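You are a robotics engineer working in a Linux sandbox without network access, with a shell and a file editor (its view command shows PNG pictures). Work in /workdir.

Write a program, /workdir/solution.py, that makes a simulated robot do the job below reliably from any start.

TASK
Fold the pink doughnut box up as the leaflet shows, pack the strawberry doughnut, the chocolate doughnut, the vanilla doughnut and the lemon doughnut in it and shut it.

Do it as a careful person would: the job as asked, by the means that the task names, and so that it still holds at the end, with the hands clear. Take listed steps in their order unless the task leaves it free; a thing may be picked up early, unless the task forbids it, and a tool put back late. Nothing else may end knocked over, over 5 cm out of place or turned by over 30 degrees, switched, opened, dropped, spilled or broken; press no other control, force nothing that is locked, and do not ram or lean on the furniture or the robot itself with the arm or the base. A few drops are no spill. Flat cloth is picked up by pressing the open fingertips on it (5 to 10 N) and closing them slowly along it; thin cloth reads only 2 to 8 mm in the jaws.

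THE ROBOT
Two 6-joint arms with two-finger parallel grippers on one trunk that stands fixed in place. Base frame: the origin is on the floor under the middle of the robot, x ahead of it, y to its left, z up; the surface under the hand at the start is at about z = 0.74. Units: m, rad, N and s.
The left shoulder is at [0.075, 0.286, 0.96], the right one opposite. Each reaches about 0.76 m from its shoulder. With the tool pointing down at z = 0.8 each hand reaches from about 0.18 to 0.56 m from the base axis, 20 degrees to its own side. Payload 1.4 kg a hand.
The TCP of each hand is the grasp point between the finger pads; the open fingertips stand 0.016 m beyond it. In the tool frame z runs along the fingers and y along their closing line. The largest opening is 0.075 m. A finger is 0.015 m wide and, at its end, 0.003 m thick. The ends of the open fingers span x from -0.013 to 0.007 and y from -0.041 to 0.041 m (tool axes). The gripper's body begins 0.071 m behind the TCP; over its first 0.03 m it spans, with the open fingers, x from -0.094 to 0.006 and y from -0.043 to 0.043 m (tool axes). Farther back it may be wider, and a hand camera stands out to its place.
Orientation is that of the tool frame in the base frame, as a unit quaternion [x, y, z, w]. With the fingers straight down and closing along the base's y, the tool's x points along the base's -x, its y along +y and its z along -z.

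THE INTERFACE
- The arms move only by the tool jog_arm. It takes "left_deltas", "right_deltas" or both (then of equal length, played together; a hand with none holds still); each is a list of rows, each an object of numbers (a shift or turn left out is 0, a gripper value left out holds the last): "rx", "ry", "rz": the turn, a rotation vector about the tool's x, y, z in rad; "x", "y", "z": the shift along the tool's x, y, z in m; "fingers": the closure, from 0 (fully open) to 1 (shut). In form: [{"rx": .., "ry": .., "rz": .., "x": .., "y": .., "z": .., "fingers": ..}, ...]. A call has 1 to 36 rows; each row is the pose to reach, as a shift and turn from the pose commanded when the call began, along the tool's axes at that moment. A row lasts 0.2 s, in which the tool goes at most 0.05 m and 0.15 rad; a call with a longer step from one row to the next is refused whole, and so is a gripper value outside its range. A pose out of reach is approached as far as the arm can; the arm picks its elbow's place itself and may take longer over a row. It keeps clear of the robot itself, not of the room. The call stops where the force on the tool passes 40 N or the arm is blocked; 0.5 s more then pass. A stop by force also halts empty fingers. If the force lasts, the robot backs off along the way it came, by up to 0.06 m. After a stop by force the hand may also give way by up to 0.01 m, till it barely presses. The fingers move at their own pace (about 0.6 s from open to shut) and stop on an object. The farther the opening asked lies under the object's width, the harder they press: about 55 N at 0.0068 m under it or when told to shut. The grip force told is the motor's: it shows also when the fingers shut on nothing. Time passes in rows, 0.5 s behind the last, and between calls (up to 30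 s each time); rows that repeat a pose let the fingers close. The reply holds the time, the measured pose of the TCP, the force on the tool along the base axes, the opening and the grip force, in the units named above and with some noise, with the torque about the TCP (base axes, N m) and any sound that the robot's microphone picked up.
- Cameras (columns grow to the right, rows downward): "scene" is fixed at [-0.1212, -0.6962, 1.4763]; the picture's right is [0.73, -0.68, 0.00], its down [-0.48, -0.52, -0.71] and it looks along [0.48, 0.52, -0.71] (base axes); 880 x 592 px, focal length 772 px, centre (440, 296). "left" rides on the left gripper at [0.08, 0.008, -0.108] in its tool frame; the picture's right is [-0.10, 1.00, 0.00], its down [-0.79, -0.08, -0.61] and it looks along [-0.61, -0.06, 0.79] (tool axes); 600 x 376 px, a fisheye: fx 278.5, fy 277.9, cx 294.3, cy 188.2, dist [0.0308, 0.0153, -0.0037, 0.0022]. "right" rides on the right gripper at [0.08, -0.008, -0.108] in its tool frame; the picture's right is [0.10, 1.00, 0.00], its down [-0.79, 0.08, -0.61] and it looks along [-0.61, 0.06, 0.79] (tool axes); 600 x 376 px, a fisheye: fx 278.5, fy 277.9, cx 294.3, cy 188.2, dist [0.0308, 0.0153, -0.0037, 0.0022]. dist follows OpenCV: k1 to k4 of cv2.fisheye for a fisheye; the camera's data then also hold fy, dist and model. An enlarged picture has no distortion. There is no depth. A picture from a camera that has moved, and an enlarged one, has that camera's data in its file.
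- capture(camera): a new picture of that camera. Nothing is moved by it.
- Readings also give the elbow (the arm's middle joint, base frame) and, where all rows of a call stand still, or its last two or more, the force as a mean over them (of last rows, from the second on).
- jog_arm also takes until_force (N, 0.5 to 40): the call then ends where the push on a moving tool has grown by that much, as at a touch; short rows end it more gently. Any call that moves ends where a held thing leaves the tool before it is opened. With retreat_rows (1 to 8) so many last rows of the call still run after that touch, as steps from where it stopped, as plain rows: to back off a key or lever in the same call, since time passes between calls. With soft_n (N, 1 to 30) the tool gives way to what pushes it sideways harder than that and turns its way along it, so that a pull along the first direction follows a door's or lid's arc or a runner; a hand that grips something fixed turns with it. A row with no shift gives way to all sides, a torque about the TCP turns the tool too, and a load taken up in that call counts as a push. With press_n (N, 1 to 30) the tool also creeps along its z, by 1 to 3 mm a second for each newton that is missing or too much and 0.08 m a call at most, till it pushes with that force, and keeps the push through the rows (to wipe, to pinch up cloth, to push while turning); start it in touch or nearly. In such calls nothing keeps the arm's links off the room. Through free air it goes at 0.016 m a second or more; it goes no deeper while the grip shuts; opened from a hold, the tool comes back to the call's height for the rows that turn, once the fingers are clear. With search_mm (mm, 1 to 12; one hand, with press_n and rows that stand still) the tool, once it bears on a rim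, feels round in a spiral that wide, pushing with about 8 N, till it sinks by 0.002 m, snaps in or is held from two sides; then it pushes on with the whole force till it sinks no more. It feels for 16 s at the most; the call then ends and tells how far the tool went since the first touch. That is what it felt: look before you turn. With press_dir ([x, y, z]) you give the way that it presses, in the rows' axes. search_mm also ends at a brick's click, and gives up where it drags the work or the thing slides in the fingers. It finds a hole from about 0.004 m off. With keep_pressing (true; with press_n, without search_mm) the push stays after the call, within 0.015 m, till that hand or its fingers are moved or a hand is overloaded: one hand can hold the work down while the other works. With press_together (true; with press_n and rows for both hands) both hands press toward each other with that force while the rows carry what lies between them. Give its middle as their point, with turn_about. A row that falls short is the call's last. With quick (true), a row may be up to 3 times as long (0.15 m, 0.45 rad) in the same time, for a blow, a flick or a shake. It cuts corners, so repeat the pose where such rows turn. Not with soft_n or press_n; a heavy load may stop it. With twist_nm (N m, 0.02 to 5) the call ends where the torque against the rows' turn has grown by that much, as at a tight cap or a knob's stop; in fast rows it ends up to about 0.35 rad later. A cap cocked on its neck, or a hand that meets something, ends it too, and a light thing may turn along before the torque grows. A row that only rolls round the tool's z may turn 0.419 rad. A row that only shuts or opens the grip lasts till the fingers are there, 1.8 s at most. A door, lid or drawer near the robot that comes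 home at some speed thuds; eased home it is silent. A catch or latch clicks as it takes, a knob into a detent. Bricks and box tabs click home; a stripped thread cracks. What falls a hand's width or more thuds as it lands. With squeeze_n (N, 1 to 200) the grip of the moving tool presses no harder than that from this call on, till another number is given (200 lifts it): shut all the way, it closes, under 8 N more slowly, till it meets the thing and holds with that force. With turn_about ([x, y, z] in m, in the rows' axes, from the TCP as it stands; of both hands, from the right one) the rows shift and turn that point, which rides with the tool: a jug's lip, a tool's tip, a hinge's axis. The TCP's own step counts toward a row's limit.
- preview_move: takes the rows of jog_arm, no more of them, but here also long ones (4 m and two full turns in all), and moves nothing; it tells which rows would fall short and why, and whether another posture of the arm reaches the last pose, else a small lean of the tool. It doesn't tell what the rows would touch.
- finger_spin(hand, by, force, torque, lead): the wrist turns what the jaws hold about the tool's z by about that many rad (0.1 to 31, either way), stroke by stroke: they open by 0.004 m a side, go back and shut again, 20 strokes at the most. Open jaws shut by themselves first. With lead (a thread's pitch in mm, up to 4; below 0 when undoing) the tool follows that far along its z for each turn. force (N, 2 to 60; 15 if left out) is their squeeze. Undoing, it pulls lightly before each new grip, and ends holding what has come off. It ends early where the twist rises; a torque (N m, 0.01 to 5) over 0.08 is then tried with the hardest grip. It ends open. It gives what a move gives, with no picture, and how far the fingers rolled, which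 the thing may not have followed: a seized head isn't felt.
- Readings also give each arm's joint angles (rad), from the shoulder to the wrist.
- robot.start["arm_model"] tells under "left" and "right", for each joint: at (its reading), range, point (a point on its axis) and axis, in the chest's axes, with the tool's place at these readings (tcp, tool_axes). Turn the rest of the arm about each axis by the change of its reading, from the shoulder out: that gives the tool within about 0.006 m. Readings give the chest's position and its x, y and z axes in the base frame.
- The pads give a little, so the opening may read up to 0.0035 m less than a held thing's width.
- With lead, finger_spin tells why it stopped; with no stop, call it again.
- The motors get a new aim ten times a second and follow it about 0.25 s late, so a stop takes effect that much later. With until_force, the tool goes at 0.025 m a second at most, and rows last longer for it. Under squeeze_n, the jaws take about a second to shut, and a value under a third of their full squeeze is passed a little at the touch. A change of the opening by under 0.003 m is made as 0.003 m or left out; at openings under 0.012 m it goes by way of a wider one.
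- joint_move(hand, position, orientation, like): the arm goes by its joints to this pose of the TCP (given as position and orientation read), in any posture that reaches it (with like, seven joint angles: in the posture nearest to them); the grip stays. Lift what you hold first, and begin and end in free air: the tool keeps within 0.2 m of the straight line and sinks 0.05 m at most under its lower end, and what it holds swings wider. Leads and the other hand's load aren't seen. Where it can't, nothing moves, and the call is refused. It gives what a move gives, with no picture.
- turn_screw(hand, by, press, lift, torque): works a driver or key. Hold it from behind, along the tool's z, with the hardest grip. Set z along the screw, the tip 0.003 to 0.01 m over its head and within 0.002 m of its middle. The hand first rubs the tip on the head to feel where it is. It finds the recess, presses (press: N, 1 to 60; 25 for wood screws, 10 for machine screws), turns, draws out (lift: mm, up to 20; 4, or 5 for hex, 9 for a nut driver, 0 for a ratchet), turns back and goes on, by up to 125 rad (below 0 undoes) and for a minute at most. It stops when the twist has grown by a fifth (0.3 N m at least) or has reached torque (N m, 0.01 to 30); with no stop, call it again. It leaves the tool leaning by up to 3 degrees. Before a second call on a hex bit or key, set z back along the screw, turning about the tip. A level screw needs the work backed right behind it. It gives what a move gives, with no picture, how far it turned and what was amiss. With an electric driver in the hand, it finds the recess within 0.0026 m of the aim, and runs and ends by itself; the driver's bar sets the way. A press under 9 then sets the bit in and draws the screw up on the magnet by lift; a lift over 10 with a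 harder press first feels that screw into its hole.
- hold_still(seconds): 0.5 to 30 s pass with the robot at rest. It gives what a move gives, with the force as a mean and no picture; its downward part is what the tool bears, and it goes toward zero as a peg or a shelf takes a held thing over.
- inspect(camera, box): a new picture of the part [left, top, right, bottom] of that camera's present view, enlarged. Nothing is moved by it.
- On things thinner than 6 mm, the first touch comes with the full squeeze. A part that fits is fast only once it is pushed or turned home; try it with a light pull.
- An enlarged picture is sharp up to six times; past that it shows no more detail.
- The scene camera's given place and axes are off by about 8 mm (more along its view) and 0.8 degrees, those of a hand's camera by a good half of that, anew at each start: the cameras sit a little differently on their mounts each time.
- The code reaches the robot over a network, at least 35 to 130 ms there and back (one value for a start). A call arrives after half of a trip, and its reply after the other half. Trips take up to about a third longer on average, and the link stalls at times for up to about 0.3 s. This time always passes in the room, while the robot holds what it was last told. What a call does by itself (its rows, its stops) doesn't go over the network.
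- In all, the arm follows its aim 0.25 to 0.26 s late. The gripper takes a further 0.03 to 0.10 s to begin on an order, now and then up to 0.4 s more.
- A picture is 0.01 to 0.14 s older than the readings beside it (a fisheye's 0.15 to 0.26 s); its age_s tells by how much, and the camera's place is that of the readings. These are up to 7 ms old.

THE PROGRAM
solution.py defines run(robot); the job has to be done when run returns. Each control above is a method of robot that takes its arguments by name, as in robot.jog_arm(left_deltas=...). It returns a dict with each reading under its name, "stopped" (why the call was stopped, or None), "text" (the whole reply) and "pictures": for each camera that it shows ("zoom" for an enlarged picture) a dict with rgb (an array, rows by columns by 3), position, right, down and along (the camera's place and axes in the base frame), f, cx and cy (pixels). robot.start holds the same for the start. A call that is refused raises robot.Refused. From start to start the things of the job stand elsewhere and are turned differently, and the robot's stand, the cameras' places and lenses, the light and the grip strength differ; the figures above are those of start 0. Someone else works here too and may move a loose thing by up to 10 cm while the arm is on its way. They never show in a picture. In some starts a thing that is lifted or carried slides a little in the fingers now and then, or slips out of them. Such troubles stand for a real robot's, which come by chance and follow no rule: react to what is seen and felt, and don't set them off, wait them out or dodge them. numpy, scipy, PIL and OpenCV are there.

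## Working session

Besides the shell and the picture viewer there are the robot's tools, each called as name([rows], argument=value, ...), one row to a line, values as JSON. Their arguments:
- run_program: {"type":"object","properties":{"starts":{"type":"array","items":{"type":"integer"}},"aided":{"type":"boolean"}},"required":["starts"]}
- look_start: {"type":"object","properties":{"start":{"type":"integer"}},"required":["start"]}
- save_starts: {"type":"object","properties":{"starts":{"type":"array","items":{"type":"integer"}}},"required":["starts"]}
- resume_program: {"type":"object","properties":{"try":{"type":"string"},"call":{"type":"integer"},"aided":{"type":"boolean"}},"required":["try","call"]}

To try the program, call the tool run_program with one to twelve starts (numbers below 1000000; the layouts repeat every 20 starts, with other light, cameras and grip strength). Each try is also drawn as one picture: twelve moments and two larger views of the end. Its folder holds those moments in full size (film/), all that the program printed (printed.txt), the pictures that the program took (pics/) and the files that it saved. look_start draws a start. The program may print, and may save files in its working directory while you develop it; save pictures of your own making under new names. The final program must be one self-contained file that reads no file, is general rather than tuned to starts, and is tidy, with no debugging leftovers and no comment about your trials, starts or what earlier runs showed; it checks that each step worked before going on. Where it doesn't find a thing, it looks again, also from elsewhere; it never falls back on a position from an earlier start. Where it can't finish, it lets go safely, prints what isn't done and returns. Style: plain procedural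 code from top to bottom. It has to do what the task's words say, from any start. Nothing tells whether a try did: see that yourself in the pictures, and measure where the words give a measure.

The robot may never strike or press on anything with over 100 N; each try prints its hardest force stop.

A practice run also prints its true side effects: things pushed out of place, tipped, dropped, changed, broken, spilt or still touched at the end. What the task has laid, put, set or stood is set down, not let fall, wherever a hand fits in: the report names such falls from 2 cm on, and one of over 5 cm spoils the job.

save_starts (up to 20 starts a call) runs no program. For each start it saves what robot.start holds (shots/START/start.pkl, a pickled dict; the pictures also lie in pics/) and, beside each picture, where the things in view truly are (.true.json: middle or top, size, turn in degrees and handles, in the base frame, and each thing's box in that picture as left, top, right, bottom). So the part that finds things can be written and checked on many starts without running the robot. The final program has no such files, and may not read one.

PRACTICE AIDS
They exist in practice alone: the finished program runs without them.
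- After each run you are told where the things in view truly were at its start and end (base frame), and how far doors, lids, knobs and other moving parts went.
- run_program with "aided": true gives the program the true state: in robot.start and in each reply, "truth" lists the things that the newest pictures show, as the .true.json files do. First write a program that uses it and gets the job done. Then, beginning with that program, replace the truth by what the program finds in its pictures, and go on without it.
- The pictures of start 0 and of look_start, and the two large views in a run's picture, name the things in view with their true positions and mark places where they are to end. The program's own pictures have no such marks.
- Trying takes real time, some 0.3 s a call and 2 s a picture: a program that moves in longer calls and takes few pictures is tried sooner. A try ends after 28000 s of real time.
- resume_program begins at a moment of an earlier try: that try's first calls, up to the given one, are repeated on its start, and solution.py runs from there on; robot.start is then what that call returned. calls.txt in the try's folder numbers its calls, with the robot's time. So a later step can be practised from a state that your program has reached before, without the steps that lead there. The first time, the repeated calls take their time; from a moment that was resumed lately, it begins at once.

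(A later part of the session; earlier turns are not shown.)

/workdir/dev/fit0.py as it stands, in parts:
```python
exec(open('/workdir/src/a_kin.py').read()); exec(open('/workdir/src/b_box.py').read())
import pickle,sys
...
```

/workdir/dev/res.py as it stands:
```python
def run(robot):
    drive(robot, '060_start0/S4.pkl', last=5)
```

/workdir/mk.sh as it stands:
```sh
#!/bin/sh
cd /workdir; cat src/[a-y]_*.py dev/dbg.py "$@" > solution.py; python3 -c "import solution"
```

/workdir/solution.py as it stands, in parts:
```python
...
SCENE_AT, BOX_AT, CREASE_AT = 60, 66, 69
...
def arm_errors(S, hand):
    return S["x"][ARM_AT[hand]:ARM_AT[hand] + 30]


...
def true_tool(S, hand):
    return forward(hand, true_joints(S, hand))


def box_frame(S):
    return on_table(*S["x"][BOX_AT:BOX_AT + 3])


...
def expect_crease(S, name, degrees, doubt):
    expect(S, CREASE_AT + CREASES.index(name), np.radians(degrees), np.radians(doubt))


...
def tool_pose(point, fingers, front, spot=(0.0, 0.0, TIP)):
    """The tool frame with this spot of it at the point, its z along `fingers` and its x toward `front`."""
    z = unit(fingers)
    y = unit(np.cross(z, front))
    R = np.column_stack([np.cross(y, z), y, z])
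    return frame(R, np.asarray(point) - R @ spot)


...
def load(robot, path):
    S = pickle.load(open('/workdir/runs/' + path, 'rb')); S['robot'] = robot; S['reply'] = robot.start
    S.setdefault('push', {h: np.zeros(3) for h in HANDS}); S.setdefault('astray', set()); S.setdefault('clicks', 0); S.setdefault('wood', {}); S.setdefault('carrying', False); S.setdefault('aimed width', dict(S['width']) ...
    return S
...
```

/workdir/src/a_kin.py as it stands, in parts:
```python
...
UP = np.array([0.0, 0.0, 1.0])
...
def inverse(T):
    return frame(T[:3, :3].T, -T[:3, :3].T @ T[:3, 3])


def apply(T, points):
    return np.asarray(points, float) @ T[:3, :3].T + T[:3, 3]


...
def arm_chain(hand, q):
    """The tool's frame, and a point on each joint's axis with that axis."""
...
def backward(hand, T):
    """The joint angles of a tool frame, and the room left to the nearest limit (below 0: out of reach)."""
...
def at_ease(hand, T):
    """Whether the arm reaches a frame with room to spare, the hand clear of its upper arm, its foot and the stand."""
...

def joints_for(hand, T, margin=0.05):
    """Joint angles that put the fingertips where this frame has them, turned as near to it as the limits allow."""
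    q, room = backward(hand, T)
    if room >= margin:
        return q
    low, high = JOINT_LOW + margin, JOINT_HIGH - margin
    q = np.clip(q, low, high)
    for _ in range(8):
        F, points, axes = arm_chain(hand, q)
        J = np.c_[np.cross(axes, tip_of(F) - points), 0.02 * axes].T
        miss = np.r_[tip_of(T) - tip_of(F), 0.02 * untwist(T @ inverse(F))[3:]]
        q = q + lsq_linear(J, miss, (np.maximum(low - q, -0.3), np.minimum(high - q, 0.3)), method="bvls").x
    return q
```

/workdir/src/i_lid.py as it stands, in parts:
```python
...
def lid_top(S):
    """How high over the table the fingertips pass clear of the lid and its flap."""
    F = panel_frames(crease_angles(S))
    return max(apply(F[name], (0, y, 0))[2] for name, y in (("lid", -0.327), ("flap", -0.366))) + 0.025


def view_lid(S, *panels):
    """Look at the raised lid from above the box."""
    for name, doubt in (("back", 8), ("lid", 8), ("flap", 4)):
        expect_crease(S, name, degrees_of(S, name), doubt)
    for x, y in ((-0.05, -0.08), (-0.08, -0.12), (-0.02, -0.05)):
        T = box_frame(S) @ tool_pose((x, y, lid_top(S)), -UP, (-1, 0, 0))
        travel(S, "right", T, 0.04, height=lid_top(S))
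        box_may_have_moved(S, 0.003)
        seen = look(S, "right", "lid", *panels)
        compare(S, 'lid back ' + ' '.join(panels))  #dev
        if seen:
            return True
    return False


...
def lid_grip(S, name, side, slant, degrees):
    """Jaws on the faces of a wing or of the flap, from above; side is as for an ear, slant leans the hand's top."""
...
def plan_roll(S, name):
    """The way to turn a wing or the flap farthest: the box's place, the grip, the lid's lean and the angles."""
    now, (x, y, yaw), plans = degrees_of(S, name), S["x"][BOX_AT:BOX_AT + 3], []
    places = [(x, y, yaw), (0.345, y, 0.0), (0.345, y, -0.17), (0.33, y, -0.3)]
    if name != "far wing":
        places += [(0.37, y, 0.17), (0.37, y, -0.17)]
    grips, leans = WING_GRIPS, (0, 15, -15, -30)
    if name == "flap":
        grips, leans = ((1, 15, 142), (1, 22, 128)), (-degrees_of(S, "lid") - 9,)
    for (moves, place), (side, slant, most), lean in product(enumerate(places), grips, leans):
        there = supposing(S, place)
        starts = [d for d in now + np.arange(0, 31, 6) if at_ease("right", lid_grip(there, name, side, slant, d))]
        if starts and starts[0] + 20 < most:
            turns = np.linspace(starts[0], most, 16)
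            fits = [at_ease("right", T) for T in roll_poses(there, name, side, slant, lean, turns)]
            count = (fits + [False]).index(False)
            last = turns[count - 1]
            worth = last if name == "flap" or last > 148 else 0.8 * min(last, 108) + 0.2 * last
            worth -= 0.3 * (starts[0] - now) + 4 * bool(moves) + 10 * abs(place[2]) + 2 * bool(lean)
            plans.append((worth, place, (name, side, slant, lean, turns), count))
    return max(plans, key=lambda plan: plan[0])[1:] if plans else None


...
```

resume_program(try="060_start0", call=259, aided=true)

```text
start 0: the program ran to its end; ended at 723 s after 122 calls; force stops 0; side effects: doughnut box is still touched; doughnut box front is still touched; doughnut box inner is still touched; picture: runs/061_start0/film.png
truly, at the start (base frame, m): pink doughnut box middle [0.413, -0.238, 0.741], turned -176.0 degrees; strawberry doughnut middle [0.336, 0.124, 0.755], turned -171.0 degrees; pink doughnut box inside top [0.413, -0.24, 0.743], turned -176.0 degrees; chocolate doughnut middle [0.35, 0.04, 0.755], turned -101.0 degrees; vanilla doughnut middle [0.421, 0.138, 0.754], turned -31.0 degrees; lemon doughnut middle [0.434, 0.054, 0.755], turned 39.0 degrees; pink doughnut box right front ear middle [0.289, -0.124, 0.741], turned to -0.0 degrees (shut 90.0, open 0.0); pink doughnut box right side middle [0.298, -0.247, 0.741], turned to 0.0 degrees (shut 90.0, open 0.0); pink doughnut box front wall middle [0.404, -0.118, 0.741], turned to -0.0 degrees (shut 90.0, open 0.0); pink doughnut box wall top middle [0.402, -0.09, 0.741], turned to 0.0 degrees (shut 90.0, open 0.0); doughnut tray middle [0.385, 0.089, 0.745], turned -81.0 degrees; pink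 doughnut box inner wall middle [0.4, -0.064, 0.741], turned to 0.0 degrees (shut 90.0, open 0.0); pink doughnut box left front ear middle [0.519, -0.108, 0.741], turned to -0.0 degrees (shut 90.0, open 0.0); pink doughnut box right back ear middle [0.307, -0.366, 0.741], turned to 0.0 degrees (shut 90.0, open 0.0); pink doughnut box left side middle [0.528, -0.23, 0.741], turned to 0.0 degrees (shut 90.0, open 0.0); pink doughnut box back wall middle [0.422, -0.359, 0.741], turned to 0.0 degrees (shut 90.0, open 0.0)
truly, at the end (base frame, m): pink doughnut box middle [0.354, -0.149, 0.741], turned -172.0 degrees; strawberry doughnut middle [0.336, 0.124, 0.755], turned -171.0 degrees; pink doughnut box inside top [0.355, -0.151, 0.743], turned -172.0 degrees; chocolate doughnut middle [0.35, 0.04, 0.755], turned -101.0 degrees; vanilla doughnut middle [0.421, 0.138, 0.754], turned -31.0 degrees; lemon doughnut middle [0.434, 0.054, 0.755], turned 39.0 degrees; pink doughnut box front wall middle [0.341, -0.053, 0.766], turned to 90.1 degrees (shut 90.0, open 0.0); pink doughnut box inner wall middle [0.342, -0.06, 0.767], turned to 104.2 degrees (shut 90.0, open 0.0); pink doughnut box wall top middle [0.342, -0.057, 0.79], turned to 76.2 degrees (shut 90.0, open 0.0); pink doughnut box right front ear middle [0.279, -0.065, 0.766], turned to 89.7 degrees (shut 90.0, open 0.0); pink doughnut box left front ear middle [0.404, -0.048, 0.766], turned to 89.7 degrees (shut 90.0, open 0.0); pink doughnut box right side middle [0.263, -0.161, 0.766], turned to 88.7 degrees (shut 90.0, open 0.0); pink doughnut box left side middle [0.445, -0.136, 0.766], turned to 88.8 degrees (shut 90.0, open 0.0); doughnut tray middle [0.385, 0.089, 0.745], turned -81.0 degrees; pink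 doughnut box right back ear middle [0.302, -0.25, 0.766], turned to 90.0 degrees (shut 90.0, open 0.0); pink doughnut box left back ear middle [0.431, -0.233, 0.766], turned to 89.6 degrees (shut 90.0, open 0.0)
truly, parts that move: pink doughnut box right front ear turns from 90 (shut) to 0 (open) degrees: -0 at the start, -5.8 to 153.4 on the way, 89.7 at the end; pink doughnut box right side turns from 90 (shut) to 0 (open) degrees: 0 at the start, 0 to 138.4 on the way, 88.7 at the end; pink doughnut box front wall turns from 90 (shut) to 0 (open) degrees: -0 at the start, -4.3 to 90.8 on the way, 90.1 at the end; pink doughnut box wall top turns from 90 (shut) to 0 (open) degrees: 0 at the start, -0.2 to 80 on the way, 76.2 at the end; pink doughnut box inner wall turns from 90 (shut) to 0 (open) degrees: 0 at the start, 0 to 123.3 on the way, 104.2 at the end; pink doughnut box left front ear turns from 90 (shut) to 0 (open) degrees: -0 at the start, -24.6 to 154.1 on the way, 89.7 at the end; pink doughnut box right back ear turns from 90 (shut) to 0 (open) degrees: 0 at the start, -6 to 154.5 on the way, 90 at the end; pink doughnut box left side turns from 90 (shut) to 0 (open) degrees: 0 at the start, 0 to 146.6 on the way, 88.8 at the end
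0, 0.0] 91.8 [-12.3  -7.1] -1
CLEARANCE -10 [62, 0]
595 rolled w 2.1 54.5 [-28.  -57.8  14.2] [2.1, 1.3, -0.2] 152.8 [-10.3  -9.1] 0
CLEARANCE -9 [62, 0]
CLEARANCE -11 [62, 0]
606 lid back far wing near 0.99 78/79 15/15 inner 91/104 top 87/77 lid 34/36 [ 353.  -138.5] 0.7 ([0.34, -0.147], -1.0)
608 lid back near wing near near wing 0.98 77/79 6/6 inner 91/104 top 87/77 lid 33/36 [ 353.1 -139.8] 0.8 ([0.34, -0.147], -1.0)
near wing [0.37, -0.14, 0.17] (1, 15, 0) 3.955938010096542 125.0
616 lid back  near 0.98 74/78 inner 91/104 top 87/77 lid 34/36 [ 363.1 -135.6] 7.3 ([0.35, -0.143], 6.0)
619 near wing lid near 0.98 74/78 inner 91/104 top 87/77 near wing 1/0 [ 364.7 -134.5] 7.1 ([0.35, -0.143], 6.0)
624 gripped w 2.0 55.1 [33.3 57.4  1.7] [0.5, -0.3, 1.6] 3.3 [-14.7  -8.5] -1
637 rolled w 2.1 54.2 [-15.5  58.   24.6] [-3.8, -0.1, -2.0] 122.1 [-13.7  -9.5] -1
646 lid back near wing near 0.95 75/86 26/32 inner 91/104 top 87/77 flap -6/-13 near wing 57/71 [ 374.  -138.1] 12.0 ([0.361, -0.147], 11.0)
near wing [0.345, -0.138, 0.0] (-1, 20, 0) 57.28008962051544 153.0
654 lid back  near 0.93 78/89 inner 91/104 top 87/76 near wing 57/71 [ 339.9 -134.2] -3.4 ([0.327, -0.142], -5.0)
660 near wing lid near 0.93 78/89 inner 91/104 top 87/76 near wing 57/71 [ 340.4 -135.3] -3.6 ([0.327, -0.142], -5.0)
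665 gripped w 2.0 54.9 [14.9 58.  24.8] [-0.7, 0.2, 1.3] 57.6 [-13.4  -6.7] -1
674 rolled w 2.0 54.6 [-23.7  58.6  12.4] [-2.7, 0.5, -1.2] 151.5 [-14.4  -7.7] -1
683 lid back near wing near 0.94 171/176 109/110 inner 91/104 top 87/76 near wing 89/89 [ 340.1 -134.4] -3.7 ([0.326, -0.143], -5.0)
685 lid back flap near 0.96 170/175 52/54 inner 91/104 top 87/76 flap -15/-13 [ 339.9 -134.7] -3.6 ([0.326, -0.143], -5.0)
flap [0.37, -0.135, 0.17] (1, 15, np.float64(-42.05190292912496)) -14.972973213901907 142.0
691 lid back  near 0.98 177/182 inner 91/104 top 87/76 [ 365.3 -133.6] 8.5 ([0.351, -0.143], 7.0)
694 flap lid near 0.98 177/182 inner 91/104 top 87/76 flap -14/-13 lid 33/35 [ 364.5 -132.5] 8.2 ([0.351, -0.143], 7.0)
698 gripped w 2.1 55.5 [11.3  8.  -3.3] [5.2, -2.9, 1.8] -15.1 [-13.5 -10.5] -1
709 rolled w 2.1 55.1 [ -55.4    8.  -111.4] [0.1, 2.3, 0.8] 136.8 [-12.5 -11.5] -0
717 lid back flap near lid 0.97 218/225 44/44 inner 91/104 top 87/76 [ 368.2 -139.5] 9.2 ([0.354, -0.149], 8.0)
717 STEP 5 True [88.7, 88.8, 90.0, 89.6, 89.7, 89.7, 90.1, 76.2, 104.2, '?', '?', '?', '?', '?'] [-14.2  -9.5] 0
ALERTS ['568 short', '569 short']
4:ok@290/525s/cpu1 5:ok@381/723s/cpu17
```

```bash
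cd /workdir && cut -c1-200 runs/061_start0/printed.txt | head -42
```

```text
grip 0.0085 35.6 [-13.4  92.5   1.3]
482  [89.7, 77.6, 102.8] [-8.3 -7.1] 0
487 behind near 0.95 inner 92/103 top 88/78 [ 347.2 -134.7] -2.1 ([0.336, -0.143], -3.0)
490 tipped [89.7, '?', -1.1, 0.0] [-10.2  -6.3] 7
498 under [89.7, 5.7, 70.4, '?'] [-10.2  -5.3] 6
[   0.  -147.5    5.7]
503 level [90.5, 39.5, 48.5, '?'] [-10.2  -5.3] 0
[  -0.2 -130.4   18.3]
513 up [90.5, 90.5, 32.0, '?'] [-10.2  -5.3] 0
[  1.  -95.5  36.7] [ 0.3  4.1 -0. ]
518 rest [90.5, '?', 36.1, '?'] [-10.2  -5.3] 0
523 lid back back near 0.93 56/60 79/83 inner 92/103 top 88/77 [ 351.4 -133.5] -0.8 ([0.337, -0.14], -2.0)
523 STEP 4 True [88.8, 88.8, '?', '?', 90.0, 90.0, 90.5, 77.0, 103.4, '?', '?', 0.4, '?', 1.2] [-14.4  -6.5] 0
526 lid back far wing near 0.99 72/73 20/20 inner 92/103 top 88/77 lid 35/36 [ 350.5 -133.1] -0.6 ([0.337, -0.14], -2.0)
far wing [0.351, -0.133, -0.01] (-1, 0, 0) -0.11692083888115547 116.6588719440746
530 far wing lid near 0.99 72/73 20/20 inner 92/103 top 88/77 far wing -0/0 [ 349.6 -132.7] -0.6 ([0.337, -0.14], -2.0)
534 gripped w 2.0 54.8 [ 28.9 -57.    0.6] [2.0, 0.2, 2.3] 0.4 [-12.6  -7.3] -1
547 rolled w 2.1 55.0 [-12.6 -57.9  25.7] [3.8, 1.2, 1.0] 116.0 [-12.6  -8.3] -1
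556 lid back far wing near 0.98 71/74 13/13 inner 92/103 top 87/77 lid 36/38 [ 350.7 -135.1] -0.9 ([0.337, -0.141], -2.0)
far wing [0.351, -0.135, -0.016] (1, 42, 0) 91.55332671442154 156.0
CLEARANCE -18 [62, 0]
562 far wing lid near 0.98 71/74 13/13 inner 92/103 top 87/77 far wing 67/67 [ 350.9 -136.1] -0.5 ([0.337, -0.141], -2.0)
CLEARANCE -10 [62, 0]
CLEARANCE -6 [62, 0]
CLEARANCE -2 [62, 0]
566 gripped w 2.0 55.1 [  0.8 -54.7  33.1] [4.8, 1.4, 0.3] 89.7 [-12.9  -5.9] -1
CLEARANCE -14 [62, 0]
TEXT ['rightm can: row 4 (row 4: the arm would meet the other arm; short by 0.002 m and 0.07 rad)']
CLEARANCE -31 [62, 0]
TEXT ['rightm can: row 3 (row 3: the arm would meet the other arm; short by 0.012 m and 0.0 rad)']
CLEARANCE -20 [62, 0]
576 lid back far wing near 0.99 70/71 12/12 inner 91/104 top 87/77 lid 35/36 [ 350.4 -135.1] -0.3 ([0.338, -0.143], -2.0)
far wing [0.35, -0.135, -0.005] (1, 42, 0) 93.30438627407396 156.0
CLEARANCE -17 [62, 0]
581 far wing lid near 0.99 70/71 12/12 inner 91/104 top 87/77 far wing 67/67 [ 351.3 -136.9] -0.2 ([0.338, -0.143], -2.0)
CLEARANCE -7 [62, 0]
CLEARANCE -2 [62, 0]
CLEARANCE -1 [62, 0]
586 gripped w 2.0 55.3 [  0.9 -56.4  30.2] [5.8, 2.0, 0.0] 91.8 [-12.3  -7.1] -1
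CLEARANCE -10 [62, 0]
595 rolled w 2.1 54.5 [-28.  -57.8  14.2] [2.1, 1.3, -0.2] 152.8 [-10.3  -9.1] 0
CLEARANCE -9 [62, 0]
```

```bash
cd /workdir && cut -c1-170 runs/053_start2/printed.txt; python3 - <<'E'
p='src/a_kin.py'
s=open(p).read()
s=s.replace('''def joints_for(''','''def limbs(hand, q):
    """Balls that cover an arm, its hand and its camera: their middles and radii."""
    T, joints, _ = arm_chain(hand, q)
    line = np.r_[joints[1:5], apply(T, [(-0.044, 0, -0.09)])]
    middles = [np.linspace(a, b, 6) for a, b in zip(line, line[1:])] + [apply(T, [(0.08, 0, -0.11)])]
    return np.concatenate(middles), np.r_[np.repeat((0.066, 0.056, 0.042, 0.04), 6), 0.026]


def arms_apart(left, right):
    """Whether the arms keep clear of each other with their tools at these frames."""
    (a, ra), (b, rb) = limbs("left", backward("left", left)[0]), limbs("right", backward("right", right)[0])
    return np.min(np.linalg.norm(a[:, None] - b, axis=2) - ra[:, None] - rb) > 0.012


def joints_for(''')
open(p,'w').write(s)
p='src/i_lid.py'
s=open(p).read()
s=s.replace('''        starts = [d for d in now + np.arange(0, 31, 6) if at_ease("right", lid_grip(there, name, side, slant, d))]
''','''        left = box_frame(there) @ inverse(box_frame(S)) @ true_tool(S, "left")

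        def fit(T):
            return at_ease("right", T) and arms_apart(left, T)

        starts = [d for d in now + np.arange(0, 31, 6) if fit(lid_grip(there, name, side, slant, d))]
''').replace('fits = [at_ease("right", T) for T in','fits = [fit(T) for T in')
s=s.replace('''    for x, y in ((-0.05, -0.08), (-0.08, -0.12), (-0.02, -0.05)):
        T = box_frame(S) @ tool_pose((x, y, lid_top(S)), -UP, (-1, 0, 0))''','''    for x, y in ((-0.05, -0.08), (-0.08, -0.12), (-0.02, -0.06)):
        T = box_frame(S) @ tool_pose((x + 0.09 * ("near wing" in panels), y, lid_top(S)), -UP, (-1, 0, 0))''')
open(p,'w').write(s)
E
cat > a.py <<'E'
from solution import *
import pickle,time
S=pickle.load(open('runs/061_start0/S5.pkl','rb'))
for y in (-0.12,-0.135,-0.2):
  B0=box_frame(S); L=inverse(B0)@true_tool(S,'left'); 
  S2={**S,'x':S['x'].copy(),'q':dict(S['q']),'aim':dict(S['aim'])}; S2['x'][BOX_AT+1]=y
  S2['q']['left']=joints_for('left',box_frame(S2)@L)-arm_errors(S,'left')[:6]; S2['aim']['left']=S2['q']['left']
  for name,now in (('far wing',0),('far wing',67),('near wing',0),('near wing',70),('flap',0)):
    expect_crease(S2,name,now,1); t=time.time()
    place,roll,count=plan_roll(S2,name); print(y,name,now,np.round(place,3).tolist(),roll[1:4],'%.0f %.0f'%(roll[4][0],roll[4][count-1]),'%.1fs'%(time.time()-t))
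E
./mk.sh; python3 a.py
```

```text
820 stop near 0.99 top 77/76 inner 100/103 [ 344.8 -148.5] -9.2 ([0.342, -0.145], -9.0)
826 lid back  near 0.86 200/206 inner 100/103 lid 27/27 [ 346.4 -148.2] -9.3 ([0.342, -0.145], -9.0)
841 half [90.4, 56.5, 80.2, 89.9, 91.7] [-3.4 11.2] 0
[  1.6 -46.6  78.9] [ 2.2  1.8 -5.3]
844 lid flap back near 0.95 60/64 lid 58/57 inner 100/103 back 89/90 flap 80/80 [ 349.1 -141.2] -9.6 ([0.343, -0.137], -9.0)
846 fence [90.5, 56.9, 80.2, 89.9, 91.7] [-6.1  4.2] 0
[  0.5 -53.5  78.4] [ 0.7 95.3 58.1]
852 landed [90.5, 71.5, 77.3, 89.9, 91.7] [-4.1 11.2] 0
[  0.2 -42.2  66. ] [ 2.3  2.5 -7.2] [ 1.4 98.1 51.8]
853 landed [90.5, 71.5, 77.1, 89.9, 91.7] [-4.1 11.2] 0
[ -0.3 -43.1  65.3] [ 1.4 98.4 51.5]
856 [80. 58.] [90.5, 69.9, 104.1, 89.9, 91.7] [-4.1 11.2] 0
[-0.7 81.5 50.5] [-0.4 -4.5  0.3]
858 [77. 55.] [90.5, 70.1, 113.4, 89.9, 91.7] [-4.1 11.2] 0
[-2.2 74.1 51.1] [-0.2 -2.6  2.3]
860 in [88.9, 81.5, 127.1, '?', 91.7] [-4.1 11.2] 0
[ -1.5 -44.6  56.9]
869 down [90.5, 91.6, 96.9, '?', 91.5] [-5.1  9.2] 0
[ -2.4 -44.4  46.7]
875 free [87.2, 90.3, 88.7, 89.8, 91.5] [-5.1 10.2] 0
878 end [89.6, 75.5, 103.4, 89.6, '?', 90.3, 88.7] [-5.1 10.2] 0
ALERTS []
-0.12 far wing 0 [0.351, -0.12, -0.014] (-1, 0, 0) 0 117 0.6s
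-0.12 far wing 67 [0.33, -0.12, -0.3] (-1, 28, 0) 85 151 1.8s
-0.12 near wing 0 [0.37, -0.12, -0.17] (-1, 20, 0) 30 153 1.4s
-0.12 near wing 70 [0.351, -0.12, -0.014] (-1, 20, 0) 70 153 2.8s
-0.12 flap 0 [0.37, -0.12, 0.17] (1, 15, np.float64(-44.48295960342322)) 0 142 0.2s
-0.135 far wing 0 [0.351, -0.135, -0.014] (-1, 0, 0) 0 117 0.5s
-0.135 far wing 67 [0.33, -0.135, -0.3] (-1, 28, 0) 85 151 2.0s
-0.135 near wing 0 [0.37, -0.135, 0.17] (1, 20, -15) 0 135 1.0s
-0.135 near wing 70 [0.351, -0.135, -0.014] (-1, 20, 0) 70 153 2.9s
-0.135 flap 0 [0.351, -0.135, -0.014] (1, 15, np.float64(-44.48295960342322)) 0 133 0.2s
-0.2 far wing 0 [0.345, -0.2, -0.17] (-1, 0, 0) 0 117 0.5s
-0.2 far wing 67 [0.351, -0.2, -0.014] (1, 42, -30) 85 156 2.1s
-0.2 near wing 0 [0.37, -0.2, 0.17] (1, 20, 0) 0 126 0.8s
-0.2 near wing 70 [0.351, -0.2, -0.014] (-1, 20, 0) 70 153 3.1s
-0.2 flap 0 [0.351, -0.2, -0.014] (1, 15, np.float64(-44.48295960342322)) 0 133 0.2s
```

```bash
cd /workdir && ls && wc -l src/*.py && cat mk.sh dev/res.sh dev/full.py
```

```text
a.py
dev
m.png
mk.sh
pics
runs
shots
solution.py
src
start0
  178 src/a_kin.py
   53 src/b_box.py
  131 src/c_model.py
  310 src/d_see.py
   76 src/d_sweets.py
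  218 src/e_move.py
   76 src/e_start.py
  192 src/f_fold.py
   70 src/g_ears.py
  114 src/h_front.py
  243 src/i_lid.py
  186 src/j_pack.py
   69 src/k_shut.py
   33 src/y_run.py
 1949 total
#!/bin/sh
cd /workdir; cat src/[a-y]_*.py dev/dbg.py "$@" > solution.py; python3 -c "import solution"
#!/bin/sh
# res.sh RUN K [LAST]: build a program that resumes at checkpoint K of RUN; prints the call
cd /workdir; printf "def run(robot):\n    drive(robot, '$1/S$2.pkl', last=${3:-99})\n" > dev/res.py; ./mk.sh dev/res.py
python3 -c "import pickle; print('call', pickle.load(open('runs/$1/S$2.pkl','rb'))['calls'])"
def run(robot):
    drive(robot)
```

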